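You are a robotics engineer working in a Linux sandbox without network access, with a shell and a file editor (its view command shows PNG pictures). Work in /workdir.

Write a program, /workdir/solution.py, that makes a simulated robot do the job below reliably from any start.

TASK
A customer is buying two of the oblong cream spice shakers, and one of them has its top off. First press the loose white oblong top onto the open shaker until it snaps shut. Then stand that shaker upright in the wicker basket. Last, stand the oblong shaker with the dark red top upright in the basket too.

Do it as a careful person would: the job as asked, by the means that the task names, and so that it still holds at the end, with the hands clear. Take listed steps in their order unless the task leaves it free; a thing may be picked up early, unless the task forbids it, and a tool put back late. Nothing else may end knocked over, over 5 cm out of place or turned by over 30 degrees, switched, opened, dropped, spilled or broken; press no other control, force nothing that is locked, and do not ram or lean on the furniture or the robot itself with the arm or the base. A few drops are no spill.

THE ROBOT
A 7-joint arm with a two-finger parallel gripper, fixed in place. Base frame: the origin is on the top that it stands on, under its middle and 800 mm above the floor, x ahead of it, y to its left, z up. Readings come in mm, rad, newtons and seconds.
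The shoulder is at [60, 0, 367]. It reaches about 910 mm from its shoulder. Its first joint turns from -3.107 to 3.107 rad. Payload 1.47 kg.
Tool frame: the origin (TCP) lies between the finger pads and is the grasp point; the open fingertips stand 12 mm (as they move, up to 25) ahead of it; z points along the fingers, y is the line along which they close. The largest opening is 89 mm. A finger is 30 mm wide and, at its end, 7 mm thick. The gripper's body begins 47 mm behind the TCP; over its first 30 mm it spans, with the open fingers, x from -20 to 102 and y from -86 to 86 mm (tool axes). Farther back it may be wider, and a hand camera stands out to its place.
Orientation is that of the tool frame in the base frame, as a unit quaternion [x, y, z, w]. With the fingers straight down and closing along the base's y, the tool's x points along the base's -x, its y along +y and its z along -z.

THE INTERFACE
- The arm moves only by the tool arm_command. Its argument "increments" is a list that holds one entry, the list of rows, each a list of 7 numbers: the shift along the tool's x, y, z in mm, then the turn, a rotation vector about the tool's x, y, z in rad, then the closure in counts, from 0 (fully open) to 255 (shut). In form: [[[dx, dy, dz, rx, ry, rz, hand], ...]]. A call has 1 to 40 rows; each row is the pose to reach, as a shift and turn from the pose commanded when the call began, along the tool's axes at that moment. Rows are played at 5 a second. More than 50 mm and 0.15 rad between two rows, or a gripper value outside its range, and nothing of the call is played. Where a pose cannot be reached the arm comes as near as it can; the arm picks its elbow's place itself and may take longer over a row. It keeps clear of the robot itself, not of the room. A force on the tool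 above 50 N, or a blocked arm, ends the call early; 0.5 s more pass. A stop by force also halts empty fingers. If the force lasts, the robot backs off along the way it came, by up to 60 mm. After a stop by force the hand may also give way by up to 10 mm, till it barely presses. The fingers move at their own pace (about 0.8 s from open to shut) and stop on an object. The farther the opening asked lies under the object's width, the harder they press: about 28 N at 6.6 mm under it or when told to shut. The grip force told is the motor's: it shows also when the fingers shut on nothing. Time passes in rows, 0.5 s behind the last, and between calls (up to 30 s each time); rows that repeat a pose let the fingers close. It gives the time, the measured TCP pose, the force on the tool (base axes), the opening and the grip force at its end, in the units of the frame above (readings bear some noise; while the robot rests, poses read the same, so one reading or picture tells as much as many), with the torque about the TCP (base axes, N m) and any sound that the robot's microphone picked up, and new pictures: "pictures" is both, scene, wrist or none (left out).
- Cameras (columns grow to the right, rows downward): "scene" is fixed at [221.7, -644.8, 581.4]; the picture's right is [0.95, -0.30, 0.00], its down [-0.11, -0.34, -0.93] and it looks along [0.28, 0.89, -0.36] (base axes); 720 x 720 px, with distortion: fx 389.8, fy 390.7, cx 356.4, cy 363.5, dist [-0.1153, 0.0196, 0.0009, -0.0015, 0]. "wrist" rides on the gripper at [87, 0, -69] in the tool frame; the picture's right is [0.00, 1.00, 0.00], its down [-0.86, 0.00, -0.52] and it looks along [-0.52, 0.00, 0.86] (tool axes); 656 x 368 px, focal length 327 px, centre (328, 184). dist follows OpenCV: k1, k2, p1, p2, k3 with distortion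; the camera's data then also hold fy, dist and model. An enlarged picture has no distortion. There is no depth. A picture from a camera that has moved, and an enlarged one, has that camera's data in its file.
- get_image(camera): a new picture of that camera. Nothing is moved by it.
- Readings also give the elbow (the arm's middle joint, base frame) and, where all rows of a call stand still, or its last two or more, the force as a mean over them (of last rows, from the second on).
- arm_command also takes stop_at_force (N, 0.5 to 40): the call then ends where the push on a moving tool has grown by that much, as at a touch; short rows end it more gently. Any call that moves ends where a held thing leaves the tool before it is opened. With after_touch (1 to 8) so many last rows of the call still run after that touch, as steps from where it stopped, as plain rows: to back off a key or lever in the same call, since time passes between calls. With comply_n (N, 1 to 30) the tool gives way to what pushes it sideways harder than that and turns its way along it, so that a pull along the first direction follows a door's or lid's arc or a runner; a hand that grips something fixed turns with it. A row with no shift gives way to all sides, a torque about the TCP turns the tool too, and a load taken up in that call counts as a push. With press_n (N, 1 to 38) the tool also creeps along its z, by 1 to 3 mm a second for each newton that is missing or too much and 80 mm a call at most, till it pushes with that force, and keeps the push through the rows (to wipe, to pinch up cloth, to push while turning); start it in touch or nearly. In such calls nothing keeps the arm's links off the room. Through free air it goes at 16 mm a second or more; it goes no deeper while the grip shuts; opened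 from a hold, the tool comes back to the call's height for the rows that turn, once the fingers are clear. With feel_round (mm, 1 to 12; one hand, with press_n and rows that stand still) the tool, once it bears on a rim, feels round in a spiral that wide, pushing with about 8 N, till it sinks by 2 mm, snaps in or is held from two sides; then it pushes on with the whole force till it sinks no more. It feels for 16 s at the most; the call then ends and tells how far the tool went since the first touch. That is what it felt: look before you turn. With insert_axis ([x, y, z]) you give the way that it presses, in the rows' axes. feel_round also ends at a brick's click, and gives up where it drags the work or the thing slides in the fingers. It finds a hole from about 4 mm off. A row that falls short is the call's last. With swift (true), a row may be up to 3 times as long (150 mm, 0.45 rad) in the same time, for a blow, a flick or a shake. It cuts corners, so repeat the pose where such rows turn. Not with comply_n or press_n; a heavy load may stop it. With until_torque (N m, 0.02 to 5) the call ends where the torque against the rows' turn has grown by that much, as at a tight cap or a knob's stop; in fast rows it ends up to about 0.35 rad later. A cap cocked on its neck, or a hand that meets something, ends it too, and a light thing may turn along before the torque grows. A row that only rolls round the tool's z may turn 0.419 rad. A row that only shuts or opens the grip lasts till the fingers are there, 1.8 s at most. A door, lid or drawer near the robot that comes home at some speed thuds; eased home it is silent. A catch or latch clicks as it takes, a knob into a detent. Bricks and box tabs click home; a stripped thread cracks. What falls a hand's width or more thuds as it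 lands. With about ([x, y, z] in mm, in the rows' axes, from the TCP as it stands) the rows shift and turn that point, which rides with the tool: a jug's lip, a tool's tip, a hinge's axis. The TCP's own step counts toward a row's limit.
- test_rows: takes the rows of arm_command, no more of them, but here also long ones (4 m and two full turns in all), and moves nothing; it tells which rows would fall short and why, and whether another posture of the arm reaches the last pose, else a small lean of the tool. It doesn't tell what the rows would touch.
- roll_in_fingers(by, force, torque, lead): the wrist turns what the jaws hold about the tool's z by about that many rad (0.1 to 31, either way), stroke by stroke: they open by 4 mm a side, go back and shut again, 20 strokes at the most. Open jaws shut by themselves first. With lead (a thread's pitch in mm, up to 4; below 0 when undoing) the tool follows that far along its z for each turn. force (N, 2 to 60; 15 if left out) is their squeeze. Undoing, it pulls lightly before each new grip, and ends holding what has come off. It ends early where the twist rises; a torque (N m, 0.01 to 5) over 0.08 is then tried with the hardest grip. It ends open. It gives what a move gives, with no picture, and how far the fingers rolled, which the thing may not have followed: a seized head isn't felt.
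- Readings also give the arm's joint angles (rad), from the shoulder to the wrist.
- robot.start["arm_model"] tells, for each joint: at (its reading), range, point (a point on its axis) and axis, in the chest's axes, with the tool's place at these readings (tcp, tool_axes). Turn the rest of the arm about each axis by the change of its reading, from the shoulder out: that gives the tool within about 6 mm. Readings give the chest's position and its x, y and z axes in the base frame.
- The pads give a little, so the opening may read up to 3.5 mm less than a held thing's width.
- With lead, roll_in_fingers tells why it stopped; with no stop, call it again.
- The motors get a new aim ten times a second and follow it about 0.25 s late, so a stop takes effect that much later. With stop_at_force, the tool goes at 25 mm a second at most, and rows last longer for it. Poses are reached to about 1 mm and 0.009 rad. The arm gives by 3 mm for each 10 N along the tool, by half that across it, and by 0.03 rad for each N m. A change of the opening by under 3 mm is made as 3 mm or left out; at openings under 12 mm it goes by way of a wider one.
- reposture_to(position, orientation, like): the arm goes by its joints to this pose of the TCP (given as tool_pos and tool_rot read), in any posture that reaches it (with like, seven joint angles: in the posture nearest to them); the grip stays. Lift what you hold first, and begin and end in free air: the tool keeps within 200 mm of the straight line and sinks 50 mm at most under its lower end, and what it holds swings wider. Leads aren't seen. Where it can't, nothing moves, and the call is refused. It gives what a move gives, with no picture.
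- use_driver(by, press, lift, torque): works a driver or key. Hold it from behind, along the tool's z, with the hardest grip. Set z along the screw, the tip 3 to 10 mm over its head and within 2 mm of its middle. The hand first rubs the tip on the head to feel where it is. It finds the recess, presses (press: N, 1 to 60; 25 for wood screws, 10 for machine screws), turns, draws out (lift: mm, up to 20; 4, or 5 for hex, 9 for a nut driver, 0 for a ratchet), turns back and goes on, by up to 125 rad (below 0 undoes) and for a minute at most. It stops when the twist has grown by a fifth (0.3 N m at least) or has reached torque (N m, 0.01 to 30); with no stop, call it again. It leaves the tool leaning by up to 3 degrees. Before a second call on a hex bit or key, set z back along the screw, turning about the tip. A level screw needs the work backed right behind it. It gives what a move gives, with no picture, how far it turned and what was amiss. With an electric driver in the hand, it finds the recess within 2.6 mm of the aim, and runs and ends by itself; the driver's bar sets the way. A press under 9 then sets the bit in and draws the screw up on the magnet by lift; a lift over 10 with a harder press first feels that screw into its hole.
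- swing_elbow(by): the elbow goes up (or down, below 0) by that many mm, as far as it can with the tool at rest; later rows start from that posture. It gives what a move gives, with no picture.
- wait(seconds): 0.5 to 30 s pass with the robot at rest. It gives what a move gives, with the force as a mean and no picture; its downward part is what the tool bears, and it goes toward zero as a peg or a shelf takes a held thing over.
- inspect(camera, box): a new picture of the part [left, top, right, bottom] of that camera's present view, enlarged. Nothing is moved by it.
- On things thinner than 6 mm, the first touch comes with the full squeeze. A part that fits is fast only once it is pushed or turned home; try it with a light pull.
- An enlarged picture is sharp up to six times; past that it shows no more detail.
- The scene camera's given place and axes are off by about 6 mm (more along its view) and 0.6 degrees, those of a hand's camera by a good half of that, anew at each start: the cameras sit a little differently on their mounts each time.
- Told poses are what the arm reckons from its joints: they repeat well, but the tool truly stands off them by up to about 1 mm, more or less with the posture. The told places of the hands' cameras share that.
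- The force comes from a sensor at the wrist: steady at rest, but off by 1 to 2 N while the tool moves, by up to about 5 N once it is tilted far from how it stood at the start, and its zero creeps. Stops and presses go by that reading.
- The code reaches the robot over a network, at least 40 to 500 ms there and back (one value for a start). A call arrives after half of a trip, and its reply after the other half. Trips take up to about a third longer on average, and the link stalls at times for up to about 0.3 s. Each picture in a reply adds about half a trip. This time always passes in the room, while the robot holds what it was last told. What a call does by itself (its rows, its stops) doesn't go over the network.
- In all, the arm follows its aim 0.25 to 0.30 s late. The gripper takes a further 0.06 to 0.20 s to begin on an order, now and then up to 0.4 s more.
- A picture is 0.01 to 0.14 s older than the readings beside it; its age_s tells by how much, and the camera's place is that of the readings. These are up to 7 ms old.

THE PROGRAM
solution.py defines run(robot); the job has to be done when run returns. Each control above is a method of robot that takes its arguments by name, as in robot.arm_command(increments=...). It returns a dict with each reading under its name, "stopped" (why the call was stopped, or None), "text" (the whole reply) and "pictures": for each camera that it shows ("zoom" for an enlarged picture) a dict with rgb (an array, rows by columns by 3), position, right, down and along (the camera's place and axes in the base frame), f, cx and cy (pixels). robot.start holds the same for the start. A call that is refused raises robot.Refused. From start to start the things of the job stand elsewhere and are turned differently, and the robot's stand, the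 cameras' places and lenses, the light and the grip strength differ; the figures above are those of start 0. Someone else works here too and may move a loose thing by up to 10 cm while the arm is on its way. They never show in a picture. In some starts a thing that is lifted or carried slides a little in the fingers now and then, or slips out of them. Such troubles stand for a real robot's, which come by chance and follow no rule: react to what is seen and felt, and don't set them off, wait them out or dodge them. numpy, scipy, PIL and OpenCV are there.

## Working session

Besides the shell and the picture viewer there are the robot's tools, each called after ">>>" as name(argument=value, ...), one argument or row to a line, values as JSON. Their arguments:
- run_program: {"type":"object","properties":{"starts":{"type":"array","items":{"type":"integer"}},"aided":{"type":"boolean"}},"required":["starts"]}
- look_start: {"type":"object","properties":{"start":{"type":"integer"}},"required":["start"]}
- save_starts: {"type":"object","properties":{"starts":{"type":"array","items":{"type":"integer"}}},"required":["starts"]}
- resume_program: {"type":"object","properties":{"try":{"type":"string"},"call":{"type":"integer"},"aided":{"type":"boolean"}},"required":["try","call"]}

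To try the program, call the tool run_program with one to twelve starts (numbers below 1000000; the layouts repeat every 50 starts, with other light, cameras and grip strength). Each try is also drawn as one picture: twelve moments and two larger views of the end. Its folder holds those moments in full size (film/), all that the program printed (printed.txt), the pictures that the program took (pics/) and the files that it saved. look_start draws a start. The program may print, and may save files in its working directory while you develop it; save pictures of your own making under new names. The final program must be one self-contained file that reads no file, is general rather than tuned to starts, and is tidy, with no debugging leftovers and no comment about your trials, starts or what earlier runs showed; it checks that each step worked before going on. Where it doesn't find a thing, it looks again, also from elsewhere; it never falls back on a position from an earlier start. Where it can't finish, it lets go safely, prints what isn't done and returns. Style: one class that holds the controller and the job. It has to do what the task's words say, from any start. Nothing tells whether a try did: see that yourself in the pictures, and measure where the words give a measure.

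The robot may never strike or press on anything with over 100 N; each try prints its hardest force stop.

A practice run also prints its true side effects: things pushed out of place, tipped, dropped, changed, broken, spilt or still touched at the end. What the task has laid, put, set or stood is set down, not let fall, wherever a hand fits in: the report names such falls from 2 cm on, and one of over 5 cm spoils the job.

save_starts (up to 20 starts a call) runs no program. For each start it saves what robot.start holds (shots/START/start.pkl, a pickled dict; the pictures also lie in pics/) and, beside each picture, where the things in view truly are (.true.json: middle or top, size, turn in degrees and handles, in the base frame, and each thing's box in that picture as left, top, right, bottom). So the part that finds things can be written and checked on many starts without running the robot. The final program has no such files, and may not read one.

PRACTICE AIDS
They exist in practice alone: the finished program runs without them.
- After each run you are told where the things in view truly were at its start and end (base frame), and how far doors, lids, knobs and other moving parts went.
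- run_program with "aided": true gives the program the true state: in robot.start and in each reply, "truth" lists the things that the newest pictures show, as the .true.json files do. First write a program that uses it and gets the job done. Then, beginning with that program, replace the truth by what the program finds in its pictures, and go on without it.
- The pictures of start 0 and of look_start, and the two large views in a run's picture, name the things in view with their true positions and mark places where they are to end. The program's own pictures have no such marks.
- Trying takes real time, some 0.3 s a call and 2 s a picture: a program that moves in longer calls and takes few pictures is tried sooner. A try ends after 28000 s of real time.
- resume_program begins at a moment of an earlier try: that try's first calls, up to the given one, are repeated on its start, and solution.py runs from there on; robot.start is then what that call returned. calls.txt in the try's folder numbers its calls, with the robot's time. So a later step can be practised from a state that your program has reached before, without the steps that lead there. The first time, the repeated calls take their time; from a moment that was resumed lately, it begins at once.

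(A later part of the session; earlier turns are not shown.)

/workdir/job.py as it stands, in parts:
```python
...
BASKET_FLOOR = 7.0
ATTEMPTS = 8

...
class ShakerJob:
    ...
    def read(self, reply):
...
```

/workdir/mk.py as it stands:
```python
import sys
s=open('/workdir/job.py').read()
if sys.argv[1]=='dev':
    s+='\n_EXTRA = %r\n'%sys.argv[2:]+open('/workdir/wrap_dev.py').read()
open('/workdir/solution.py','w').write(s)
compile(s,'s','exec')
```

```bash
cd /workdir && sed -n 720,1085p job.py
```

```text
        view.eye = np.array(picture['position']) + view.tool @ self.mount.shift - self.table_height * UP
        view.axes = np.array([picture['right'], picture['down'], picture['along']]) @ turn.T
        view.f = picture['f'] * self.mount.zoom
        view.centre = np.array([picture['cx'], picture['cy']]) - 0.5

    def calibrate(self, views):
        """Find the camera's shift from the finger pads, and its turn from how the views of the table match."""
        def mismatch(change):
            self.mount.turn, self.mount.zoom = change[:3] * 0.005, 1 + change[3] * 0.005
            for view in views:
                self.place_camera(view)
            agreement, pairs = self.agreement(views, 0, coarse=2)
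            return -agreement.sum() / max(pairs.sum(), 1) + 0.0005 * change @ change

        edges = np.mean([sharpness(view.picture['rgb']) for view in views], 0)
        change, self.mount.shift = np.zeros(4), np.zeros(3)
        mismatch(change)
        self.match_pads(views, edges, 1.0, 14)
        for size in (1.0, 0.3):
            change = minimize(mismatch, change, method='Nelder-Mead', options={
                'initial_simplex': change + size * np.eye(5, 4, -1), 'xatol': 0.05, 'fatol': 1e-3}).x
            mismatch(change)
            self.match_pads(views, edges, 0.4, 7)
        self.match_pads(views, edges, 0.1, 6)
        self.mount.known = True

    def match_pads(self, views, edges, step, count):
        """Shift the camera, on a grid, to where the open pads' outlines lie on edges and their faces on none."""
        camera = Record(eye=np.mean([(view.eye - view.tcp) @ view.tool for view in views], 0), f=views[0].f,
                        axes=np.mean([view.axes @ view.tool for view in views], 0), centre=views[0].centre)
        outline = [(x, 11) for x in np.linspace(-11, 11, 14)] + [(-14.2, z) for z in np.linspace(-11, 8, 14)]
        face = list(product(np.linspace(-9, 9, 5), np.linspace(-11, 6, 5)))
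        grid = np.arange(-count, count + 1) * step
        shifts = np.stack(np.meshgrid(grid, grid, grid), -1).reshape(-1, 1, 3)
        edges, score = blur(edges, max(1.2 * step, 0.6)), 0
        for sign, spots in ((1, outline), (-1, face)):
            points = np.array([(x, y, z) for x, z in spots for y in (-44.45, 44.45)])
            score += sign * np.nan_to_num(sample(edges, project(camera, points - shifts))).mean(1)
        self.mount.shift = self.mount.shift + shifts[score.argmax(), 0]
        for view in views:
            self.place_camera(view)

    def survey(self):
        """Look the table over from above, farther and farther to the sides until all things are well in view."""
        self.grip(FULL_OPENING)
        if self.heights is None:
            self.unwind(0.0)
        views, waiting = [], sorted(self.columns)
        while waiting:
            for angle in waiting:
                for reach in sorted((320, 530, 730), reverse=bool(radius(self.pose) > 520)):
                    self.travel(np.r_[(SHOULDER + reach * spin(angle)[:, 0])[:2], SURVEY_HEIGHT, angle, LOOK_DOWN])
                    views.append(self.look())
            eyes = np.array([view.eye[:2] for view in views])
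            self.origin = eyes.min(0) - 400
            self.size = ((eyes.max(0) + 400 - self.origin) / CELL).astype(int)
            self.heights = None
            self.calibrate(views)
            complete = self.find_things(views)
            low, high = min(self.columns), max(self.columns)
            beyond = [(bearing(p) + 100 / radius(p) < low, bearing(p) - 100 / radius(p) > high)
                      for p in self.things.values()]
            right, left = np.any(beyond + [(False, False)], 0)
            if not (complete or right or left) and not (self.things and high - low > 1.3):
                right = left = True
            waiting = [a for a, wanted in ((low - SURVEY_STEP, right), (high + SURVEY_STEP, left))
                       if wanted and abs(a) < 2.2]
            self.columns += waiting
        self.map_table(views)

    def find_things(self, views):
        """Search the views for the things that the job still needs. Returns whether all were found."""
        self.things, self.runners_up = {}, {}

        def unclaimed(rated, least):
            taken, poses = [pose for kind, pose in self.things.items() if kind != 'basket'], []
            for rating, pose in sorted(rated, key=lambda pair: -pair[0]):
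                if rating > least and all(np.linalg.norm((pose - other)[:2]) > 35 for other in taken + poses):
                    poses.append(pose)
            return poses

        def find(kind):
            rated, sure = self.search(kind, views), SHAPES[kind].sure
            if unclaimed(rated, sure):
                self.things[kind], *self.runners_up[kind] = unclaimed(rated, 0.6 * sure)
            else:  # A neighbour may hide it from some sides.
                rated += [pair for view in views for pair in self.search(kind, [view])]
                self.runners_up[kind] = unclaimed(rated, 0.6 * sure)
            return kind in self.things

        found = [find('basket'), find('red')]
        if self.snapped:
            return all(found + [find('white')])
        parts = [find('open'), find('top')]
        return all(found + [all(parts) or not any(parts) and find('white')])

    def search(self, kind, views):
        """The likeliest poses of a thing with their ratings, best first.

        At the thing's own height it shows in every view, so there the least of its cue keeps its shape.
        """
        shape = SHAPES[kind]
        _, length, width = shape.layers[0]
        least = np.mean([np.fmin.reduce([self.flatten(view, shape.cue, z) for view in views]) for z in shape.levels], 0)
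        soft = 2.0 if kind == 'basket' else 0.9
        slope = np.nan_to_num(np.dstack(np.gradient(blur(least, soft))))
        slope = (slope / np.sqrt((slope ** 2).sum(2, keepdims=True) + (0.055 / soft) ** 2)).astype(np.float32)
        rings = [(length, width, -1)] + ([(*shape.hollow, 1)] if shape.hollow else [])
        half, yaws, scores = int(1.2 * length / CELL), np.arange(18) * np.pi / 18, []
        for yaw in yaws:
            kernel = np.zeros((2 * half + 1, 2 * half + 1, 2), np.float32)
            for a, b, sign in rings:
                points, normals = (part @ spin(yaw)[:2].T for part in oblong(a, b, shape.power, 96))
                np.add.at(kernel, tuple(np.round(points / CELL).astype(int).T + half), sign * normals / 96 / len(rings))
            scores.append(sum(cv2.filter2D(slope[..., k], -1, kernel[..., k]) for k in (0, 1)))
        best, turns, rated = np.max(scores, 0), np.argmax(scores, 0), []
        for _ in range(5):
            cell = np.unravel_index(best.argmax(), best.shape)
            pose = np.r_[self.origin + CELL * np.array(cell), 0, yaws[turns[cell]]]
            pose[2] = self.ground(pose) if kind != 'basket' else 0
            pose, quality = fit(kind, views, pose, (6, 4, 2.5))
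            rated.append((best[cell] * quality, pose))
            cv2.circle(best, (int(cell[1]), int(cell[0])), int(0.7 * length / CELL), 0, -1)
        return sorted(rated, key=lambda pair: -pair[0])

    def ground(self, pose):
        """The height of what a thing stands on at this place."""
        basket = self.things.get('basket')
        return BASKET_FLOOR if basket is not None and np.linalg.norm((pose - basket)[:2]) < 90 else 0.0

    def locate(self, kind):
        """Measure a thing from above; if it isn't there, try the next likeliest places."""
        known = [self.things.pop(kind)] if kind in self.things else []
        for index, pose in enumerate(known + self.runners_up.pop(kind, [])[:2]):
            self.things[kind] = pose
            distance = 400 if kind == 'basket' else 265
            for lean in LOOK_DOWN + np.arange(5) * (0.13 if radius(pose) > 600 else -0.13):
                axes = tool_axes(bearing(pose), lean)
                eye = pose[:3] + distance * (UP - np.tan(lean - LOOK_DOWN) * spin(bearing(pose))[:, 0])
                tcp = eye - axes @ CAMERA
                if reachable(tcp, bearing(pose), lean) and radius(tcp - WRIST * axes[:, 2]) > 310:
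                    break
            self.travel(drawn_in(np.r_[tcp, bearing(pose), lean]))
            guess = index >= len(known)
            if self.measure(kind, self.look(), (12, 8, 4, 2)) > (0.8 if guess else 0.65):
                if guess:
                    self.paint(self.heights, kind, self.things[kind], 12, 0)
                return
            del self.things[kind]
        raise RuntimeError(f'the {SHAPES[kind].name} is not in sight')

    def confirm(self, kind, view):
        if self.measure(kind, view) < 0.55:
            raise RuntimeError(f'the {SHAPES[kind].name} is not where it was')
        return self.things[kind]

    def measure(self, kind, view, reaches=(8, 4, 2)):
        """Renew a thing's pose from a view. Returns how well it fits."""
        self.things[kind], quality = fit(kind, [view], self.things[kind], reaches)
        if kind == 'top':
            self.upturned = shows_sieve(view, self.things[kind])
        return quality

    # ------------------------------------------------------------ the map of the table

    def cells(self, points):
        index = np.clip(np.round((points[..., :2] - self.origin) / CELL).astype(int), 0, self.size - 1)
        return index[..., 0], index[..., 1]

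    def paint(self, image, kind, pose, margin, value):
        rows, columns = self.cells(pose[:3] + footprint(kind, margin) @ spin(pose[3]).T)
        cv2.fillPoly(image, [np.c_[columns, rows].astype(np.int32)], float(value))

    def flatten(self, view, cue, height, coarse=1):
        """A view's cue, laid onto the map at a height; NaN where it isn't seen."""
        lens = np.array([[view.f, 0, view.centre[0]], [0, view.f, view.centre[1]], [0, 0, 1]])
        plane = np.c_[[0, CELL * coarse, 0], [CELL * coarse, 0, 0], np.r_[self.origin, height] - view.eye]
        return cv2.warpPerspective(view.cues[cue], lens @ view.axes @ plane, tuple(map(int, self.size[::-1] // coarse)),
                                   flags=cv2.INTER_LINEAR | cv2.WARP_INVERSE_MAP, borderValue=np.nan)

    def agreement(self, views, height, coarse=1):
        """For each cell, the products of the views' grain summed over all pairs of views, and their number."""
        total = squares = count = 0
        for view in views:
            grain = self.flatten(view, 'grain', height, coarse)
            seen = np.isfinite(grain)
            grain[~seen] = 0
            total, squares, count = total + grain, squares + grain ** 2, count + seen.astype(np.float32)
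        return total ** 2 - squares, count * (count - 1)

    def sweep(self, views):
        """For each cell, the height at which the views' grain agrees best, and how well; 0 if that is by chance."""
        levels = np.r_[0:100:6, 104:290:10].astype(np.float32)
        scores = np.array([blur(agreement, 3.3) / (blur(pairs, 3.3) + 2)
                           for agreement, pairs in (self.agreement(views, level) for level in levels)])
        scores[0] += 0.06
        heights, best = levels[scores.argmax(0)], scores.max(0)
        raised = (best > 0.3) & (heights > 6)
        points = np.c_[self.origin + CELL * np.argwhere(raised), heights[raised]]
        votes = np.zeros(len(points))
        for view in views:
            pixels = project(view, points)
            in_view = ((pixels > 0) & (pixels < view.picture['rgb'].shape[1::-1])).all(1)
            stretch = (view.eye[2] - levels[:, None]) / (view.eye[2] - points[:, 2])
            rays = self.cells(view.eye + (points - view.eye) * stretch[..., None])
            rival = scores[(np.arange(len(levels))[:, None], *rays)].max(0)
            votes += in_view * np.sign(best[raised] + 0.08 - rival)
        best[raised] *= votes > 0
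        return heights, best

    def map_table(self, views):
        """Map where the table is bare and how high the other things on it are."""
        heights, score = self.sweep(views)
        bare = cv2.morphologyEx(np.uint8((score > 0.3) & (heights <= 6)), cv2.MORPH_OPEN, disc(4))
        solid = cv2.morphologyEx(np.uint8((score > 0.3) & (heights > 6)), cv2.MORPH_OPEN, disc(2))
        for kind, pose in self.things.items():
            self.paint(solid, kind, pose, 16, 0)
            self.paint(bare, kind, pose, 16, kind != 'basket')
        _, labels, stats, _ = cv2.connectedComponentsWithStats(solid)
        solid &= stats[labels, cv2.CC_STAT_AREA] > 160 / CELL ** 2
        bare = cv2.morphologyEx(bare, cv2.MORPH_CLOSE, disc(22)) & ~solid
        _, labels, stats, _ = cv2.connectedComponentsWithStats(bare)
        self.free = bare & (stats[labels, cv2.CC_STAT_AREA] > 5000 / CELL ** 2)
        table = np.zeros_like(bare)
        if self.free.any():
            cv2.fillConvexPoly(table, cv2.convexHull(cv2.findNonZero(self.free)), 1)
        self.inland = distance_transform_edt(table) * CELL

        # Plain surfaces show no grain: they take the height of the nearest edges.
        heights = cv2.medianBlur(heights, 5) * solid
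        gap, nearest = distance_transform_edt(1 - (bare | solid), return_indices=True)
        guess = np.maximum(heights[tuple(nearest)] * (gap * CELL < 70), cv2.dilate(heights, disc(16)))
        self.heights = np.where(bare | solid, heights, guess)

        # Flat things such as coins have sharp edges in all directions, the wood only along its grain.
        corners = []
        for view in views:
            dx, dy = np.gradient(self.flatten(view, 'dark', 0))
            xx, xy, yy = blur(dx * dx, 3), blur(dx * dy, 3), blur(dy * dy, 3)
            corners.append((xx + yy) / 2 - np.hypot((xx - yy) / 2, xy))
        self.litter = np.clip(np.nan_to_num(np.fmin.reduce(corners)) / 0.0002 - 0.5, 0, 1)
        for kind, pose in self.things.items():
            self.paint(self.heights, kind, pose, 12, 0)
            self.paint(self.litter, kind, pose, 24, 0)

    # ------------------------------------------------------------ moving

    def read(self, reply):
        self.tcp = np.array(reply['tool_pos'], float) - self.table_height * UP
        self.tool = Rotation.from_quat(reply['tool_rot']).as_matrix()
        heading = np.arctan2(self.tool[0, 1], -self.tool[1, 1])
        self.pose = np.r_[self.tcp, heading, np.arctan2(self.tool[:, 2] @ spin(heading)[:, 0], -self.tool[2, 2])]
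        self.width, self.joints, self.elbow = reply['gripper_width'], reply['joint angles'], np.array(reply['elbow'])
        heard = [line for line in reply['text'].splitlines() if line.startswith('heard')]
        self.snapped = self.snapped or any('snap' in line for line in heard)
        if self.held and (self.width < self.held.width - 7 or 'left the tool' in (reply['stopped'] or '')):
            lost, self.held = self.held, None
            raise RuntimeError(f'the {SHAPES[lost.kind].name} slipped out of the fingers')
        return reply

    def command(self, rows, **options):
        return self.read(self.robot.arm_command(increments=[rows], **options))

    def grip(self, opening):
        closure = float(255 * (1 - opening / FULL_OPENING))
        if abs(closure - self.closure) > 1:
            self.closure = closure
            self.command([[0] * 6 + [closure]] * 3)

    def move(self, goal, step=40, touch=None, exact=True):
        """Go to a pose. With touch, stop at a push of that many newtons, and return whether there was one."""
        askew = Rotation.from_matrix(self.tool.T @ tool_axes(*self.pose[3:]))
        if askew.magnitude() > 0.025:
            self.glide(turn=askew.as_rotvec())
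        poses = path(self.pose, goal, step)
        for first in range(0, len(poses), 40):
            rows = []
            for pose in poses[first:first + 40]:
                turn = Rotation.from_matrix(self.tool.T @ tool_axes(*pose[3:])).as_rotvec()
                rows.append([*map(float, np.r_[(pose[:3] - self.tcp) @ self.tool, turn]), self.closure])
            stopped = self.command(rows, **({'stop_at_force': touch} if touch else {}))['stopped']
            if stopped and touch and 'blocked' not in stopped:
                return True
            if stopped and "robot's body" in stopped:
                break
            if stopped:
                raise RuntimeError(f'the arm was stopped: {stopped}')
        if exact and not self.is_at(goal):
            raise RuntimeError('the arm fell short of its goal')
        return False

    def glide(self, way=0 * UP, turn=0 * UP, step=25, touch=None):
        """Shift the tool in a straight line (base axes) and turn it by a rotation vector (its own axes)."""
        count = int(max(np.linalg.norm(way) / step, np.linalg.norm(turn) / 0.14)) + 1
        whole = np.r_[way @ self.tool, turn]
        self.command([[*map(float, whole * (row + 1) / count), self.closure] for row in range(count)],
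                     **({'stop_at_force': touch} if touch else {}))

    def is_at(self, goal):
        return np.linalg.norm(self.tcp - goal[:3]) < 7 and abs(wrap(self.pose[3] - goal[3])) < 0.08

    def settle(self, goal, tolerance=0.3):
        """Go to a pose and correct what is left of the error."""
        for _ in range(5):
            if np.linalg.norm(self.tcp - goal[:3]) < tolerance and abs(wrap(self.pose[3] - goal[3])) < 0.01:
                break
            self.move(goal, step=15)

    def rise(self, height, step=25):
        """Go up to a height; where the arm stalls, go on a little toward the middle of its reach."""
        for aside in (0, 0, 8, 8, 8):
            if self.pose[2] < height - 3:
                way = spin(bearing(self.tcp)) @ [np.copysign(aside, 500 - radius(self.tcp)), 0, height - self.pose[2]]
                self.glide(drawn_in(self.pose + np.r_[way, 0, 0])[:3] - self.tcp, step=step)
        if self.pose[2] < min(height - 7, CLEAR_HEIGHT):
            raise RuntimeError('the arm cannot rise')

    def travel(self, goal):
        """Go up as far as need be, across, and down to a pose."""
        goal, step = np.array(goal, float), 25 if self.held else 40
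        if not self.held and abs(self.joints[2]) > 1.2 and abs(wrap(self.joints[0] - bearing(self.tcp))) > 1.0:
            self.unwind(bearing(self.tcp))
        for retry in (True, False):
            level = max(self.pose[2], goal[2])
            way = np.linalg.norm(goal[:2] - self.pose[:2]) + 100 * abs(wrap(goal[3] - self.pose[3]))
            if self.heights is not None and way > 12:
                level = max(level, self.level(self.pose, goal, self.held, self.obstacles(self.held and self.held.kind)))
            self.rise(level, step)
            above = drawn_in(goal + (level - goal[2]) * RISE)
            self.cross(above, step)
            if self.is_at(above):
                break
            if not retry:
                raise RuntimeError('the arm fell short of its goal')
            self.unwind(bearing(self.tcp))
        if np.linalg.norm(self.tcp - goal[:3]) > 3:
            self.move(goal, step)

    def cross(self, goal, step):
        """Go across to a pose. Turning the hand far out draws the elbow aside and down, so raise it on the way."""
        turn = wrap(goal[3] - bearing(goal)) - wrap(self.pose[3] - bearing(self.pose))
        stops = path(self.pose, goal, step)[::-4][::-1] if abs(turn) > 0.5 and radius(goal) > 600 else [goal]
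        for stop in stops:
            self.move(stop, step, exact=False)
            aside = (self.elbow - SHOULDER) @ spin(bearing(self.tcp - WRIST * self.tool[:, 2]))[:, 1]
            if abs(aside) > 100 and self.elbow[2] < 400:
                self.read(self.robot.swing_elbow(by=80))

    def unwind(self, angle):
        """Rise, and go by the joints to a plain posture that faces this way, with the elbow up."""
        self.rise(410, 40)
        ahead, lean = spin(angle)[:2, 0], self.held.lean if self.held else LOOK_DOWN
        plain = np.r_[SHOULDER[:2] + 450 * ahead, 400, angle, lean]
        straight_wrist = plain + np.r_[-70 * ahead, 0, 0, 0.4]
        turn = Rotation.from_matrix(tool_axes(angle, lean)).as_quat()
        for fallback in (straight_wrist, plain):
            try:
                self.read(self.robot.reposture_to(position=plain[:3].tolist(), orientation=turn.tolist(),
                                                  like=[float(angle), -0.45, 0, 2.5, 0, 0.6, 0]))
                return
            except self.robot.Refused:
                self.move(fallback, exact=False)


def run(robot):
    ShakerJob(robot).run()
```

```bash
cd /workdir && cp job.py job_v10.py && sed -i 's/^ATTEMPTS = 8$/ATTEMPTS = 12/' job.py && python3 mk.py final && cmp job.py solution.py && awk 'length>120' solution.py | wc -l && python3 - <<'E'
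import ast,re
s=open('solution.py').read()
t=ast.parse(s)
names=[n.name for n in ast.walk(t) if isinstance(n,ast.FunctionDef)]
consts=[x.id for n in t.body if isinstance(n,ast.Assign) for x in n.targets]
for n in names+consts:
    if len(re.findall(r'\b'+n+r'\b',s))<2: print('unused',n)
for f in ast.walk(t):
    if isinstance(f,ast.FunctionDef):
        st={n.id for n in ast.walk(f) if isinstance(n,ast.Name) and isinstance(n.ctx,ast.Store)}
        ld={n.id for n in ast.walk(f) if isinstance(n,ast.Name) and isinstance(n.ctx,ast.Load)}
        args={a.arg for a in f.args.args}
        u=(st|args)-ld-{'_','self'}
        if u: print(f.name,u)
print(re.findall(r'open\(|truth|pickle|imwrite|start \d',s))
E
grep -n "print(" solution.py
```

```text
0
unused __init__
[]
147:def footprint(kind, margin):
293:            print('Could not withdraw:', trouble)
294:        print('Not done: ' + '; '.join(text for text, _ in steps) if steps else 'Done.')
307:                print('Trouble:', trouble)
662:                      & free[self.cells(places[:, None] + footprint(kind, 2) @ spin(yaw).T)].all(1))
683:            bottom = np.vstack([footprint(load.kind, 6), footprint(load.kind, -10)]) @ spin(load.yaw).T
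704:            ring = footprint(self.held.kind, 4) @ spin(self.held.yaw).T
890:        rows, columns = self.cells(pose[:3] + footprint(kind, margin) @ spin(pose[3]).T)
```

>>> run_program(
  starts=[40,41,42,43,44,45,46,47,48,49],
  aided=false,
)

```text
start 40: the program ran to its end; ended at 293 s after 175 calls; force stops 0; side effects: none; picture: runs/051_start40/film.png
truly, at the start (base frame, mm): paprika-labeled shaker middle [724.0, -46.0, 30.0], turned 75.0 degrees; wicker basket middle [500.0, 0.0, 41.0], turned 0.0 degrees; pepper-labeled shaker middle [270.0, 20.0, 30.0], turned -90.0 degrees
truly, at the end (base frame, mm): paprika-labeled shaker middle [541.0, -3.0, 37.0], turned 88.0 degrees; wicker basket middle [500.0, 0.0, 41.0], turned 0.0 degrees; pepper-labeled shaker middle [457.0, 0.0, 37.0], turned -91.0 degrees; paprika-labeled shaker flap middle [541.0, 15.0, 72.0], turned to -0.0 degrees (shut 0.0, open 120.0); pepper-labeled shaker flap middle [457.0, -24.0, 72.0], turned to -0.0 degrees (shut 0.0, open 120.0); paprika-labeled shaker top middle [541.0, -3.0, 66.0], turned 88.0 degrees; pepper-labeled shaker top middle [457.0, 0.0, 66.0], turned -91.0 degrees; coin middle [500.0, 160.0, 1.0], turned -90.0 degrees; coin middle [455.0, 160.0, 1.0], turned -20.0 degrees; scale power switch middle [598.0, 164.0, 22.0], slid to 0.0 (shut 0.0, open 8.0); sponge middle [360.0, 180.0, 16.0]; rubber stamp middle [460.0, 270.0, 39.0], turned 0.0 degrees; kitchen scale tare button middle [720.0, 164.0, 19.0], slid to -0.0 (shut 0.0, open 2.0); kitchen scale middle [665.0, 250.0, 9.0], turned 0.0 degrees; spray bottle middle [320.0, 350.0, 135.0], turned -80.0 degrees; spray bottle trigger middle [314.0, 386.0, 225.0], turned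 to -0.0 degrees (shut 0.0, open 20.0)
truly, parts that move: pepper-labeled shaker flap turns from 0 (shut) to 120 (open) degrees: -0 at the start, -0 to -0 on the way, -0 at the end; scale power switch slides from 0 (shut) to 8 (open) mm: 0 at the start, 0 to 0 on the way, 0 at the end; paprika-labeled shaker flap turns from 0 (shut) to 120 (open) degrees: -0 at the start, -0 to -0 on the way, -0 at the end; salt-labeled shaker flap turns from 0 (shut) to 120 (open) degrees: -0 at the start, -0 to -0 on the way, -0 at the end; kitchen scale tare button slides from 0 (shut) to 2 (open) mm: -0 at the start, -0 to -0 on the way, -0 at the end; spray bottle trigger turns from 0 (shut) to 20 (open) degrees: -0 at the start, -0 to -0 on the way, -0 at the end; cash box key turns from 0 (shut) to 90 (open) degrees: 0 at the start, 0 to 0 on the way, 0 at the end; dial turns from 0 (shut) to 355 (open) degrees: 0 at the start, 0 to 0 on the way, 0 at the end
Done.

start 41: the program ran to its end; ended at 440 s after 241 calls; force stops 0; side effects: none; picture: runs/051_start41/film.png
truly, at the start (base frame, mm): paprika-labeled shaker middle [872.0, -110.0, 30.0], turned 86.0 degrees; wicker basket middle [476.0, -191.0, 41.0], turned 4.0 degrees; pepper-labeled shaker middle [220.0, -130.0, 30.0], turned -90.0 degrees; spray bottle trigger middle [264.0, 236.0, 225.0], turned to -0.0 degrees (shut 0.0, open 20.0); rubber stamp middle [410.0, 120.0, 39.0], turned 0.0 degrees; spray bottle middle [270.0, 200.0, 135.0], turned -80.0 degrees; scale power switch middle [548.0, 14.0, 22.0], slid to 0.0 (shut 0.0, open 8.0); coin middle [450.0, 10.0, 1.0], turned -90.0 degrees; coin middle [405.0, 10.0, 1.0], turned -20.0 degrees; marker cap middle [399.0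, 189.0, 10.0], turned 8.0 degrees; sponge middle [310.0, 30.0, 16.0]; kitchen scale middle [615.0, 100.0, 9.0], turned 0.0 degrees; marker pen middle [392.0, 240.0, 9.0], turned 8.0 degrees; kitchen scale tare button middle [670.0, 14.0, 19.0], slid to -0.0 (shut 0.0, open 2.0); cash box key middle [580.0, 307.0, 37.0], turned to 0.0 degrees (shut 0.0, open 90.0); pepper-labeled shaker top middle [220.0, -130.0, 59.0], turned -90.0 degrees
truly, at the end (base frame, mm): paprika-labeled shaker middle [516.0, -188.0, 37.0], turned -86.0 degrees; wicker basket middle [476.0, -191.0, 41.0], turned 4.0 degrees; pepper-labeled shaker middle [432.0, -194.0, 37.0], turned -86.0 degrees; paprika-labeled shaker flap middle [517.0, -206.0, 72.0], turned to -0.0 degrees (shut 0.0, open 120.0); paprika-labeled shaker top middle [516.0, -188.0, 66.0], turned -86.0 degrees; pepper-labeled shaker top middle [432.0, -194.0, 66.0], turned -86.0 degrees; pepper-labeled shaker flap middle [434.0, -218.0, 72.0], turned to -0.0 degrees (shut 0.0, open 120.0); scale power switch middle [548.0, 14.0, 22.0], slid to 0.0 (shut 0.0, open 8.0); coin middle [450.0, 10.0, 1.0], turned -90.0 degrees; coin middle [405.0, 10.0, 1.0], turned -20.0 degrees; kitchen scale tare button middle [670.0, 14.0, 19.0], slid to -0.0 (shut 0.0, open 2.0); sponge middle [310.0, 30.0, 16.0]; rubber stamp middle [410.0, 120.0, 39.0], turned 0.0 degrees; kitchen scale middle [615.0, 100.0, 9.0], turned 0.0 degrees; marker cap middle [399.0, 189.0, 10.0], turned 8.0 degrees; spray bottle middle [270.0, 200.0, 135.0], turned -80.0 degrees
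truly, parts that move: spray bottle trigger turns from 0 (shut) to 20 (open) degrees: -0 at the start, -0 to -0 on the way, -0 at the end; scale power switch slides from 0 (shut) to 8 (open) mm: 0 at the start, 0 to 0 on the way, 0 at the end; kitchen scale tare button slides from 0 (shut) to 2 (open) mm: -0 at the start, -0 to -0 on the way, -0 at the end; cash box key turns from 0 (shut) to 90 (open) degrees: 0 at the start, 0 to 0 on the way, 0 at the end; pepper-labeled shaker flap turns from 0 (shut) to 120 (open) degrees: -0 at the start, -0 to -0 on the way, -0 at the end; paprika-labeled shaker flap turns from 0 (shut) to 120 (open) degrees: -0 at the start, -0 to -0 on the way, -0 at the end; salt-labeled shaker flap turns from 0 (shut) to 120 (open) degrees: -0 at the start, -0 to -0 on the way, -0 at the end; dial turns from 0 (shut) to 355 (open) degrees: 0 at the start, 0 to 0 on the way, 0 at the end
Trouble: the open shaker is not where it was
Done.

start 42: the program ran to its end; ended at 298 s after 167 calls; force stops 0; side effects: none; picture: runs/051_start42/film.png
truly, at the start (base frame, mm): paprika-labeled shaker middle [739.0, 43.0, 30.0], turned -23.0 degrees; wicker basket middle [527.0, -35.0, 41.0], turned 165.0 degrees; pepper-labeled shaker middle [270.0, 20.0, 30.0], turned -90.0 degrees; pepper-labeled shaker flap middle [270.0, -4.0, 65.0], turned to -0.0 degrees (shut 0.0, open 120.0); pepper-labeled shaker top middle [270.0, 20.0, 59.0], turned -90.0 degrees
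truly, at the end (base frame, mm): paprika-labeled shaker middle [565.0, -49.0, 37.0], turned 73.0 degrees; wicker basket middle [527.0, -35.0, 41.0], turned 165.0 degrees; pepper-labeled shaker middle [484.0, -24.0, 37.0], turned -107.0 degrees; paprika-labeled shaker flap middle [571.0, -31.0, 72.0], turned to -0.0 degrees (shut 0.0, open 120.0); pepper-labeled shaker flap middle [478.0, -46.0, 72.0], turned to -0.0 degrees (shut 0.0, open 120.0); paprika-labeled shaker top middle [565.0, -49.0, 66.0], turned 73.0 degrees; pepper-labeled shaker top middle [484.0, -24.0, 66.0], turned -107.0 degrees; scale power switch middle [598.0, 164.0, 22.0], slid to 0.0 (shut 0.0, open 8.0); coin middle [500.0, 160.0, 1.0], turned -90.0 degrees; coin middle [455.0, 160.0, 1.0], turned -20.0 degrees; sponge middle [360.0, 180.0, 16.0]; kitchen scale tare button middle [720.0, 164.0, 19.0], slid to -0.0 (shut 0.0, open 2.0); rubber stamp middle [460.0, 270.0, 39.0], turned 0.0 degrees; kitchen scale middle [665.0, 250.0, 9.0], turned 0.0 degrees; marker cap middle [449.0, 339.0, 10.0], turned 8.0 degrees
truly, parts that move: pepper-labeled shaker flap turns from 0 (shut) to 120 (open) degrees: -0 at the start, -0 to -0 on the way, -0 at the end; scale power switch slides from 0 (shut) to 8 (open) mm: 0 at the start, 0 to 0 on the way, 0 at the end; paprika-labeled shaker flap turns from 0 (shut) to 120 (open) degrees: -0 at the start, -0 to -0 on the way, -0 at the end; salt-labeled shaker flap turns from 0 (shut) to 120 (open) degrees: -0 at the start, -0 to -0 on the way, -0 at the end; kitchen scale tare button slides from 0 (shut) to 2 (open) mm: -0 at the start, -0 to -0 on the way, -0 at the end; spray bottle trigger turns from 0 (shut) to 20 (open) degrees: -0 at the start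, -0 to -0 on the way, -0 at the end; cash box key turns from 0 (shut) to 90 (open) degrees: 0 at the start, 0 to 0 on the way, 0 at the end; dial turns from 0 (shut) to 355 (open) degrees: 0 at the start, 0 to 0 on the way, 0 at the end
Done.

start 43: the program ran to its end; ended at 259 s after 166 calls; force stops 0; side effects: none; picture: runs/051_start43/film.png
truly, at the start (base frame, mm): paprika-labeled shaker middle [642.0, 54.0, 30.0], turned 143.0 degrees; wicker basket middle [459.0, -46.0, 41.0], turned 88.0 degrees; pepper-labeled shaker middle [270.0, 20.0, 30.0], turned -90.0 degrees; spray bottle trigger middle [314.0, 386.0, 225.0], turned to -0.0 degrees (shut 0.0, open 20.0); pepper-labeled shaker top middle [270.0, 20.0, 59.0], turned -90.0 degrees; pepper-labeled shaker flap middle [270.0, -4.0, 65.0], turned to -0.0 degrees (shut 0.0, open 120.0); sponge middle [360.0, 180.0, 16.0]; spray bottle middle [320.0, 350.0, 135.0], turned -80.0 degrees; coin middle [455.0, 160.0, 1.0], turned -20.0 degrees; rubber stamp middle [460.0, 270.0, 39.0], turned 0.0 degrees; coin middle [500.0, 160.0, 1.0], turned -90.0 degrees; scale power switch middle [598.0, 164.0, 22.0], slid to 0.0 (shut 0.0, open 8.0)
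truly, at the end (base frame, mm): paprika-labeled shaker middle [456.0, -88.0, 37.0], turned 178.0 degrees; wicker basket middle [459.0, -46.0, 41.0], turned 88.0 degrees; pepper-labeled shaker middle [459.0, -4.0, 37.0], turned 177.0 degrees; paprika-labeled shaker flap middle [475.0, -89.0, 72.0], turned to -0.0 degrees (shut 0.0, open 120.0); paprika-labeled shaker top middle [456.0, -88.0, 66.0], turned -2.0 degrees; pepper-labeled shaker flap middle [436.0, -3.0, 72.0], turned to -0.0 degrees (shut 0.0, open 120.0); pepper-labeled shaker top middle [459.0, -4.0, 66.0], turned 177.0 degrees; coin middle [455.0, 160.0, 1.0], turned -20.0 degrees; coin middle [500.0, 160.0, 1.0], turned -90.0 degrees; sponge middle [360.0, 180.0, 16.0]; rubber stamp middle [460.0, 270.0, 39.0], turned 0.0 degrees; kitchen scale tare button middle [720.0, 164.0, 19.0], slid to -0.0 (shut 0.0, open 2.0); kitchen scale middle [665.0, 250.0, 9.0], turned 0.0 degrees
truly, parts that move: spray bottle trigger turns from 0 (shut) to 20 (open) degrees: -0 at the start, -0 to -0 on the way, -0 at the end; pepper-labeled shaker flap turns from 0 (shut) to 120 (open) degrees: -0 at the start, -0 to -0 on the way, -0 at the end; scale power switch slides from 0 (shut) to 8 (open) mm: 0 at the start, 0 to 0 on the way, 0 at the end; paprika-labeled shaker flap turns from 0 (shut) to 120 (open) degrees: -0 at the start, -0 to -0 on the way, -0 at the end; salt-labeled shaker flap turns from 0 (shut) to 120 (open) degrees: -0 at the start, -0 to -0 on the way, -0 at the end; kitchen scale tare button slides from 0 (shut) to 2 (open) mm: -0 at the start, -0 to -0 on the way, -0 at the end; cash box key turns from 0 (shut) to 90 (open) degrees: 0 at the start, 0 to 0 on the way, 0 at the end; dial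 turns from 0 (shut) to 355 (open) degrees: 0 at the start, 0 to 0 on the way, 0 at the end
Done.

start 44: the program ran to its end; ended at 346 s after 201 calls; force stops 0; side effects: none; picture: runs/051_start44/film.png
truly, at the start (base frame, mm): paprika-labeled shaker middle [777.0, 41.0, 30.0], turned -82.0 degrees; wicker basket middle [476.0, -37.0, 41.0], turned -162.0 degrees; pepper-labeled shaker middle [270.0, 20.0, 30.0], turned -90.0 degrees; spray bottle middle [320.0, 350.0, 135.0], turned -80.0 degrees; rubber stamp middle [460.0, 270.0, 39.0], turned 0.0 degrees; marker cap middle [449.0, 339.0, 10.0], turned 8.0 degrees; marker pen middle [442.0, 390.0, 9.0], turned 8.0 degrees; sponge middle [360.0, 180.0, 16.0]; paper bag middle [250.0, 570.0, 98.0]; coin middle [455.0, 160.0, 1.0], turned -20.0 degrees; ink pad middle [190.0, 310.0, 7.0], turned -90.0 degrees; coin middle [500.0, 160.0, 1.0], turned -90.0 degrees; price card middle [195.0, 435.0, 0.0], turned 0.0 degrees; cash box key middle [630.0, 457.0, 37.0], turned to 0.0 degrees (shut 0.0, open 90.0); scale power switch middle [598.0, 164.0, 22.0], slid to 0.0 (shut 0.0, open 8.0); pepper-labeled shaker top middle [270.0, 20.0, 59.0], turned -90.0 degrees
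truly, at the end (base frame, mm): paprika-labeled shaker middle [514.0, -23.0, 37.0], turned -71.0 degrees; wicker basket middle [476.0, -37.0, 41.0], turned -162.0 degrees; pepper-labeled shaker middle [433.0, -50.0, 37.0], turned 109.0 degrees; paprika-labeled shaker flap middle [508.0, -5.0, 72.0], turned to -0.0 degrees (shut 0.0, open 120.0); paprika-labeled shaker top middle [514.0, -23.0, 66.0], turned 109.0 degrees; pepper-labeled shaker flap middle [425.0, -28.0, 72.0], turned to -0.0 degrees (shut 0.0, open 120.0); pepper-labeled shaker top middle [433.0, -50.0, 66.0], turned 109.0 degrees; coin middle [500.0, 160.0, 1.0], turned -90.0 degrees; coin middle [455.0, 160.0, 1.0], turned -20.0 degrees; scale power switch middle [598.0, 164.0, 22.0], slid to 0.0 (shut 0.0, open 8.0); sponge middle [360.0, 180.0, 16.0]; rubber stamp middle [460.0, 270.0, 39.0], turned 0.0 degrees; kitchen scale middle [665.0, 250.0, 9.0], turned 0.0 degrees; marker cap middle [449.0, 339.0, 10.0], turned 8.0 degrees; spray bottle middle [320.0, 350.0, 135.0], turned -80.0 degrees
truly, parts that move: cash box key turns from 0 (shut) to 90 (open) degrees: 0 at the start, 0 to 0 on the way, 0 at the end; scale power switch slides from 0 (shut) to 8 (open) mm: 0 at the start, 0 to 0 on the way, 0 at the end; pepper-labeled shaker flap turns from 0 (shut) to 120 (open) degrees: -0 at the start, -0 to -0 on the way, -0 at the end; paprika-labeled shaker flap turns from 0 (shut) to 120 (open) degrees: -0 at the start, -0 to -0 on the way, -0 at the end; salt-labeled shaker flap turns from 0 (shut) to 120 (open) degrees: -0 at the start, -0 to -0 on the way, -0 at the end; kitchen scale tare button slides from 0 (shut) to 2 (open) mm: -0 at the start, -0 to -0 on the way, -0 at the end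; dial turns from 0 (shut) to 355 (open) degrees: 0 at the start, 0 to 0 on the way, 0 at the end; cash box lid turns from 0 (shut) to 105 (open) degrees: -0 at the start, -0 to -0 on the way, -0 at the end
Done.

start 45: the program ran to its end; ended at 272 s after 173 calls; force stops 0; side effects: none; picture: runs/051_start45/film.png
truly, at the start (base frame, mm): paprika-labeled shaker middle [742.0, -10.0, 30.0], turned -157.0 degrees; wicker basket middle [500.0, 0.0, 41.0], turned 0.0 degrees; pepper-labeled shaker middle [270.0, 20.0, 30.0], turned -90.0 degrees; spray bottle trigger middle [314.0, 386.0, 225.0], turned to -0.0 degrees (shut 0.0, open 20.0); spray bottle middle [320.0, 350.0, 135.0], turned -80.0 degrees; rubber stamp middle [460.0, 270.0, 39.0], turned 0.0 degrees; sponge middle [360.0, 180.0, 16.0]; coin middle [455.0, 160.0, 1.0], turned -20.0 degrees; coin middle [500.0, 160.0, 1.0], turned -90.0 degrees; pepper-labeled shaker top middle [270.0, 20.0, 59.0], turned -90.0 degrees; marker cap middle [449.0, 339.0, 10.0], turned 8.0 degrees; scale power switch middle [598.0, 164.0, 22.0], slid to 0.0 (shut 0.0, open 8.0); pepper-labeled shaker flap middle [270.0, -4.0, 65.0], turned to -0.0 degrees (shut 0.0, open 120.0); marker pen middle [442.0, 390.0, 9.0], turned 8.0 degrees; kitchen scale middle [665.0, 250.0, 9.0], turned 0.0 degrees; ink pad middle [190.0, 310.0, 7.0], turned -90.0 degrees
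truly, at the end (base frame, mm): paprika-labeled shaker middle [541.0, -2.0, 37.0], turned -89.0 degrees; wicker basket middle [500.0, 0.0, 41.0], turned 0.0 degrees; pepper-labeled shaker middle [455.0, 0.0, 37.0], turned -91.0 degrees; paprika-labeled shaker flap middle [541.0, -20.0, 72.0], turned to -0.0 degrees (shut 0.0, open 120.0); paprika-labeled shaker top middle [541.0, -2.0, 66.0], turned -90.0 degrees; pepper-labeled shaker flap middle [455.0, -24.0, 72.0], turned to -0.0 degrees (shut 0.0, open 120.0); pepper-labeled shaker top middle [455.0, 0.0, 66.0], turned -91.0 degrees; coin middle [500.0, 160.0, 1.0], turned -90.0 degrees; scale power switch middle [598.0, 164.0, 22.0], slid to 0.0 (shut 0.0, open 8.0); sponge middle [360.0, 180.0, 16.0]; rubber stamp middle [460.0, 270.0, 39.0], turned 0.0 degrees; kitchen scale middle [665.0, 250.0, 9.0], turned 0.0 degrees; marker cap middle [449.0, 339.0, 10.0], turned 8.0 degrees; spray bottle middle [320.0, 350.0, 135.0], turned -80.0 degrees; spray bottle trigger middle [314.0, 386.0, 225.0], turned to -0.0 degrees (shut 0.0, open 20.0)
truly, parts that move: spray bottle trigger turns from 0 (shut) to 20 (open) degrees: -0 at the start, -0 to -0 on the way, -0 at the end; scale power switch slides from 0 (shut) to 8 (open) mm: 0 at the start, 0 to 0 on the way, 0 at the end; pepper-labeled shaker flap turns from 0 (shut) to 120 (open) degrees: -0 at the start, -0 to -0 on the way, -0 at the end; paprika-labeled shaker flap turns from 0 (shut) to 120 (open) degrees: -0 at the start, -0 to -0 on the way, -0 at the end; salt-labeled shaker flap turns from 0 (shut) to 120 (open) degrees: -0 at the start, -0 to -0 on the way, -0 at the end; kitchen scale tare button slides from 0 (shut) to 2 (open) mm: -0 at the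 start, -0 to -0 on the way, -0 at the end; cash box key turns from 0 (shut) to 90 (open) degrees: 0 at the start, 0 to 0 on the way, 0 at the end; dial turns from 0 (shut) to 355 (open) degrees: 0 at the start, 0 to 0 on the way, 0 at the end
Done.

start 46: the program ran to its end; ended at 406 s after 238 calls; force stops 0; side effects: none; picture: runs/051_start46/film.png
truly, at the start (base frame, mm): paprika-labeled shaker middle [871.0, -128.0, 30.0], turned -89.0 degrees; wicker basket middle [389.0, -180.0, 41.0], turned 80.0 degrees; pepper-labeled shaker middle [220.0, -130.0, 30.0], turned -90.0 degrees; pepper-labeled shaker flap middle [220.0, -154.0, 65.0], turned to -0.0 degrees (shut 0.0, open 120.0); pepper-labeled shaker top middle [220.0, -130.0, 59.0], turned -90.0 degrees; coin middle [405.0, 10.0, 1.0], turned -20.0 degrees; coin middle [450.0, 10.0, 1.0], turned -90.0 degrees; scale power switch middle [548.0, 14.0, 22.0], slid to 0.0 (shut 0.0, open 8.0); sponge middle [310.0, 30.0, 16.0]
truly, at the end (base frame, mm): paprika-labeled shaker middle [380.0, -221.0, 37.0], turned -10.0 degrees; wicker basket middle [389.0, -180.0, 41.0], turned 80.0 degrees; pepper-labeled shaker middle [394.0, -138.0, 37.0], turned -9.0 degrees; paprika-labeled shaker flap middle [362.0, -218.0, 72.0], turned to -0.0 degrees (shut 0.0, open 120.0); paprika-labeled shaker top middle [380.0, -221.0, 66.0], turned 170.0 degrees; pepper-labeled shaker flap middle [418.0, -142.0, 72.0], turned to -0.0 degrees (shut 0.0, open 120.0); pepper-labeled shaker top middle [394.0, -138.0, 66.0], turned -9.0 degrees; coin middle [405.0, 10.0, 1.0], turned -20.0 degrees; coin middle [450.0, 10.0, 1.0], turned -90.0 degrees; sponge middle [310.0, 30.0, 16.0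]; rubber stamp middle [410.0, 120.0, 39.0], turned 0.0 degrees; kitchen scale middle [615.0, 100.0, 9.0], turned 0.0 degrees
truly, parts that move: pepper-labeled shaker flap turns from 0 (shut) to 120 (open) degrees: -0 at the start, -0 to -0 on the way, -0 at the end; scale power switch slides from 0 (shut) to 8 (open) mm: 0 at the start, 0 to 0 on the way, 0 at the end; spray bottle trigger turns from 0 (shut) to 20 (open) degrees: -0 at the start, -0 to -0 on the way, -0 at the end; kitchen scale tare button slides from 0 (shut) to 2 (open) mm: -0 at the start, -0 to -0 on the way, -0 at the end; paprika-labeled shaker flap turns from 0 (shut) to 120 (open) degrees: -0 at the start, -0 to -0 on the way, -0 at the end; salt-labeled shaker flap turns from 0 (shut) to 120 (open) degrees: -0 at the start, -0 to -0 on the way, -0 at the end; dial turns from 0 (shut) to 355 (open) degrees: 0 at the start, 0 to 0 on the way, 0 at the end; cash box key turns from 0 (shut) to 90 (open) degrees: 0 at the start, 0 to 0 on the way, 0 at the end
Trouble: the arm fell short of its goal
Done.

start 47: the program ran to its end; ended at 416 s after 227 calls; force stops 0; side effects: none; picture: runs/051_start47/film.png
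truly, at the start (base frame, mm): paprika-labeled shaker middle [819.0, 168.0, 30.0], turned 43.0 degrees; wicker basket middle [622.0, -51.0, 41.0], turned -88.0 degrees; pepper-labeled shaker middle [270.0, 20.0, 30.0], turned -90.0 degrees; pepper-labeled shaker flap middle [270.0, -4.0, 65.0], turned to -0.0 degrees (shut 0.0, open 120.0)
truly, at the end (base frame, mm): paprika-labeled shaker middle [622.0, -93.0, 37.0], turned 2.0 degrees; wicker basket middle [622.0, -51.0, 41.0], turned -88.0 degrees; pepper-labeled shaker middle [619.0, -9.0, 37.0], turned -178.0 degrees; paprika-labeled shaker flap middle [603.0, -94.0, 72.0], turned to -0.0 degrees (shut 0.0, open 120.0); paprika-labeled shaker top middle [622.0, -93.0, 66.0], turned -178.0 degrees; pepper-labeled shaker flap middle [595.0, -10.0, 72.0], turned to -0.0 degrees (shut 0.0, open 120.0); pepper-labeled shaker top middle [619.0, -9.0, 66.0], turned -178.0 degrees; scale power switch middle [598.0, 164.0, 22.0], slid to 0.0 (shut 0.0, open 8.0); coin middle [501.0, 161.0, 1.0], turned -90.0 degrees; kitchen scale tare button middle [720.0, 164.0, 19.0], slid to -0.0 (shut 0.0, open 2.0); coin middle [455.0, 160.0, 1.0], turned -20.0 degrees; sponge middle [360.0, 180.0, 16.0]; kitchen scale middle [665.0, 250.0, 9.0], turned 0.0 degrees; rubber stamp middle [460.0, 270.0, 39.0], turned 0.0 degrees; salt-labeled shaker flap middle [916.0, 170.0, 65.0], turned to -0.0 degrees (shut 0.0, open 120.0)
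truly, parts that move: pepper-labeled shaker flap turns from 0 (shut) to 120 (open) degrees: -0 at the start, -0 to -0 on the way, -0 at the end; scale power switch slides from 0 (shut) to 8 (open) mm: 0 at the start, 0 to 0 on the way, 0 at the end; paprika-labeled shaker flap turns from 0 (shut) to 120 (open) degrees: -0 at the start, -0 to 0.2 on the way, -0 at the end; salt-labeled shaker flap turns from 0 (shut) to 120 (open) degrees: -0 at the start, -0 to -0 on the way, -0 at the end; kitchen scale tare button slides from 0 (shut) to 2 (open) mm: -0 at the start, -0 to -0 on the way, -0 at the end; spray bottle trigger turns from 0 (shut) to 20 (open) degrees: -0 at the start, -0 to -0 on the way, -0 at the end; cash box key turns from 0 (shut) to 90 (open) degrees: 0 at the start, 0 to 0 on the way, 0 at the end; dial turns from 0 (shut) to 355 (open) degrees: 0 at the start, 0 to 0 on the way, 0 at the end
Done.

start 48: the program ran to its end; ended at 332 s after 198 calls; force stops 0; side effects: none; picture: runs/051_start48/film.png
truly, at the start (base frame, mm): paprika-labeled shaker middle [690.0, 549.0, 30.0], turned -16.0 degrees; wicker basket middle [457.0, 197.0, 41.0], turned -114.0 degrees; pepper-labeled shaker middle [247.0, 64.0, 30.0], turned -45.0 degrees; rubber stamp middle [205.0, 375.0, 39.0], turned 45.0 degrees; spray bottle middle [49.0, 332.0, 135.0], turned -35.0 degrees; marker cap middle [148.0, 416.0, 10.0], turned 53.0 degrees; cash box key middle [193.0, 627.0, 37.0], turned to 0.0 degrees (shut 0.0, open 90.0); cash box lid middle [129.0, 691.0, 76.0], turned to -0.0 degrees (shut 0.0, open 105.0); kitchen scale middle [364.0, 506.0, 9.0], turned 45.0 degrees; scale power switch middle [377.0, 398.0, 22.0],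 slid to 0.0 (shut 0.0, open 8.0); coin middle [311.0, 325.0, 1.0], turned -45.0 degrees; coin middle [279.0, 294.0, 1.0], turned 25.0 degrees; sponge middle [198.0, 240.0, 16.0]; cash box middle [127.0, 693.0, 27.0], turned 45.0 degrees; kitchen scale tare button middle [464.0, 484.0, 19.0], slid to -0.0 (shut 0.0, open 2.0); dial middle [374.0, 714.0, 48.0], turned to 0.0 degrees (shut 0.0, open 355.0)
truly, at the end (base frame, mm): paprika-labeled shaker middle [472.0, 235.0, 37.0], turned -22.0 degrees; wicker basket middle [457.0, 197.0, 41.0], turned -114.0 degrees; pepper-labeled shaker middle [441.0, 158.0, 37.0], turned -23.0 degrees; paprika-labeled shaker flap middle [489.0, 228.0, 72.0], turned to -0.0 degrees (shut 0.0, open 120.0); paprika-labeled shaker top middle [472.0, 235.0, 66.0], turned -24.0 degrees; pepper-labeled shaker top middle [441.0, 158.0, 66.0], turned -23.0 degrees; pepper-labeled shaker flap middle [463.0, 148.0, 72.0], turned to -0.0 degrees (shut 0.0, open 120.0); scale power switch middle [377.0, 398.0, 22.0], slid to 0.0 (shut 0.0, open 8.0); coin middle [311.0, 325.0, 1.0], turned -45.0 degrees; coin middle [279.0, 294.0, 1.0], turned 25.0 degrees; kitchen scale tare button middle [464.0, 484.0, 19.0], slid to -0.0 (shut 0.0, open 2.0); sponge middle [198.0, 240.0, 16.0]; rubber stamp middle [205.0, 375.0, 39.0], turned 45.0 degrees; kitchen scale middle [364.0, 506.0, 9.0], turned 45.0 degrees; marker cap middle [148.0, 416.0, 10.0], turned 53.0 degrees
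truly, parts that move: cash box key turns from 0 (shut) to 90 (open) degrees: 0 at the start, 0 to 0 on the way, 0 at the end; cash box lid turns from 0 (shut) to 105 (open) degrees: -0 at the start, -0 to -0 on the way, -0 at the end; scale power switch slides from 0 (shut) to 8 (open) mm: 0 at the start, 0 to 0 on the way, 0 at the end; kitchen scale tare button slides from 0 (shut) to 2 (open) mm: -0 at the start, -0 to -0 on the way, -0 at the end; dial turns from 0 (shut) to 355 (open) degrees: 0 at the start, 0 to 0 on the way, 0 at the end; pepper-labeled shaker flap turns from 0 (shut) to 120 (open) degrees: -0 at the start, -0 to -0 on the way, -0 at the end; paprika-labeled shaker flap turns from 0 (shut) to 120 (open) degrees: -0 at the start, -0 to -0 on the way, -0 at the end; salt-labeled shaker flap turns from 0 (shut) to 120 (open) degrees: -0 at the start, -0 to -0 on the way, -0 at the end
Done.

start 49: the program ran to its end; ended at 399 s after 225 calls; force stops 0; side effects: none; picture: runs/051_start49/film.png
truly, at the start (base frame, mm): paprika-labeled shaker middle [858.0, 103.0, 30.0], turned 169.0 degrees; wicker basket middle [621.0, -36.0, 41.0], turned -27.0 degrees; pepper-labeled shaker middle [270.0, 20.0, 30.0], turned -90.0 degrees; spray bottle trigger middle [314.0, 386.0, 225.0], turned to -0.0 degrees (shut 0.0, open 20.0); spray bottle middle [320.0, 350.0, 135.0], turned -80.0 degrees; rubber stamp middle [460.0, 270.0, 39.0], turned 0.0 degrees; marker cap middle [449.0, 339.0, 10.0], turned 8.0 degrees; marker pen middle [442.0, 390.0, 9.0], turned 8.0 degrees; sponge middle [360.0, 180.0, 16.0]; coin middle [455.0, 160.0, 1.0], turned -20.0 degrees; paper bag middle [250.0, 570.0, 98.0]; coin middle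 [500.0, 160.0, 1.0], turned -90.0 degrees; cash box key middle [630.0, 457.0, 37.0], turned to 0.0 degrees (shut 0.0, open 90.0); scale power switch middle [598.0, 164.0, 22.0], slid to 0.0 (shut 0.0, open 8.0); cash box lid middle [630.0, 547.0, 76.0], turned to -0.0 degrees (shut 0.0, open 105.0); ink pad middle [190.0, 310.0, 7.0], turned -90.0 degrees
truly, at the end (base frame, mm): paprika-labeled shaker middle [656.0, -57.0, 37.0], turned -117.0 degrees; wicker basket middle [621.0, -36.0, 41.0], turned -27.0 degrees; pepper-labeled shaker middle [582.0, -16.0, 37.0], turned -119.0 degrees; paprika-labeled shaker flap middle [647.0, -73.0, 72.0], turned to -0.0 degrees (shut 0.0, open 120.0); pepper-labeled shaker flap middle [571.0, -37.0, 72.0], turned to -0.0 degrees (shut 0.0, open 120.0); paprika-labeled shaker top middle [656.0, -57.0, 66.0], turned -119.0 degrees; pepper-labeled shaker top middle [582.0, -16.0, 66.0], turned -119.0 degrees; scale power switch middle [598.0, 164.0, 22.0], slid to 0.0 (shut 0.0, open 8.0); kitchen scale tare button middle [720.0, 164.0, 19.0], slid to -0.0 (shut 0.0, open 2.0); coin middle [500.0, 160.0, 1.0], turned -90.0 degrees; coin middle [455.0, 160.0, 1.0], turned -20.0 degrees; kitchen scale middle [665.0, 250.0, 9.0], turned 0.0 degrees; sponge middle [360.0, 180.0, 16.0]; salt-labeled shaker flap middle [916.0, 170.0, 65.0], turned to -0.0 degrees (shut 0.0, open 120.0); salt-labeled shaker top middle [915.0, 190.0, 59.0], turned -86.0 degrees; salt-labeled shaker middle [915.0, 190.0, 30.0], turned -86.0 degrees
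truly, parts that move: spray bottle trigger turns from 0 (shut) to 20 (open) degrees: -0 at the start, -0 to -0 on the way, -0 at the end; cash box key turns from 0 (shut) to 90 (open) degrees: 0 at the start, 0 to 0 on the way, 0 at the end; scale power switch slides from 0 (shut) to 8 (open) mm: 0 at the start, 0 to 0 on the way, 0 at the end; cash box lid turns from 0 (shut) to 105 (open) degrees: -0 at the start, -0 to -0 on the way, -0 at the end; pepper-labeled shaker flap turns from 0 (shut) to 120 (open) degrees: -0 at the start, -0 to -0 on the way, -0 at the end; paprika-labeled shaker flap turns from 0 (shut) to 120 (open) degrees: -0 at the start, -0 to -0 on the way, -0 at the end; salt-labeled shaker flap turns from 0 (shut) to 120 (open) degrees: -0 at the start, -0 to -0 on the way, -0 at the end; kitchen scale tare button slides from 0 (shut) to 2 (open) mm: -0 at the start, -0 to -0 on the way, -0 at the end
Trouble: the open shaker is not where it was
Done.
```

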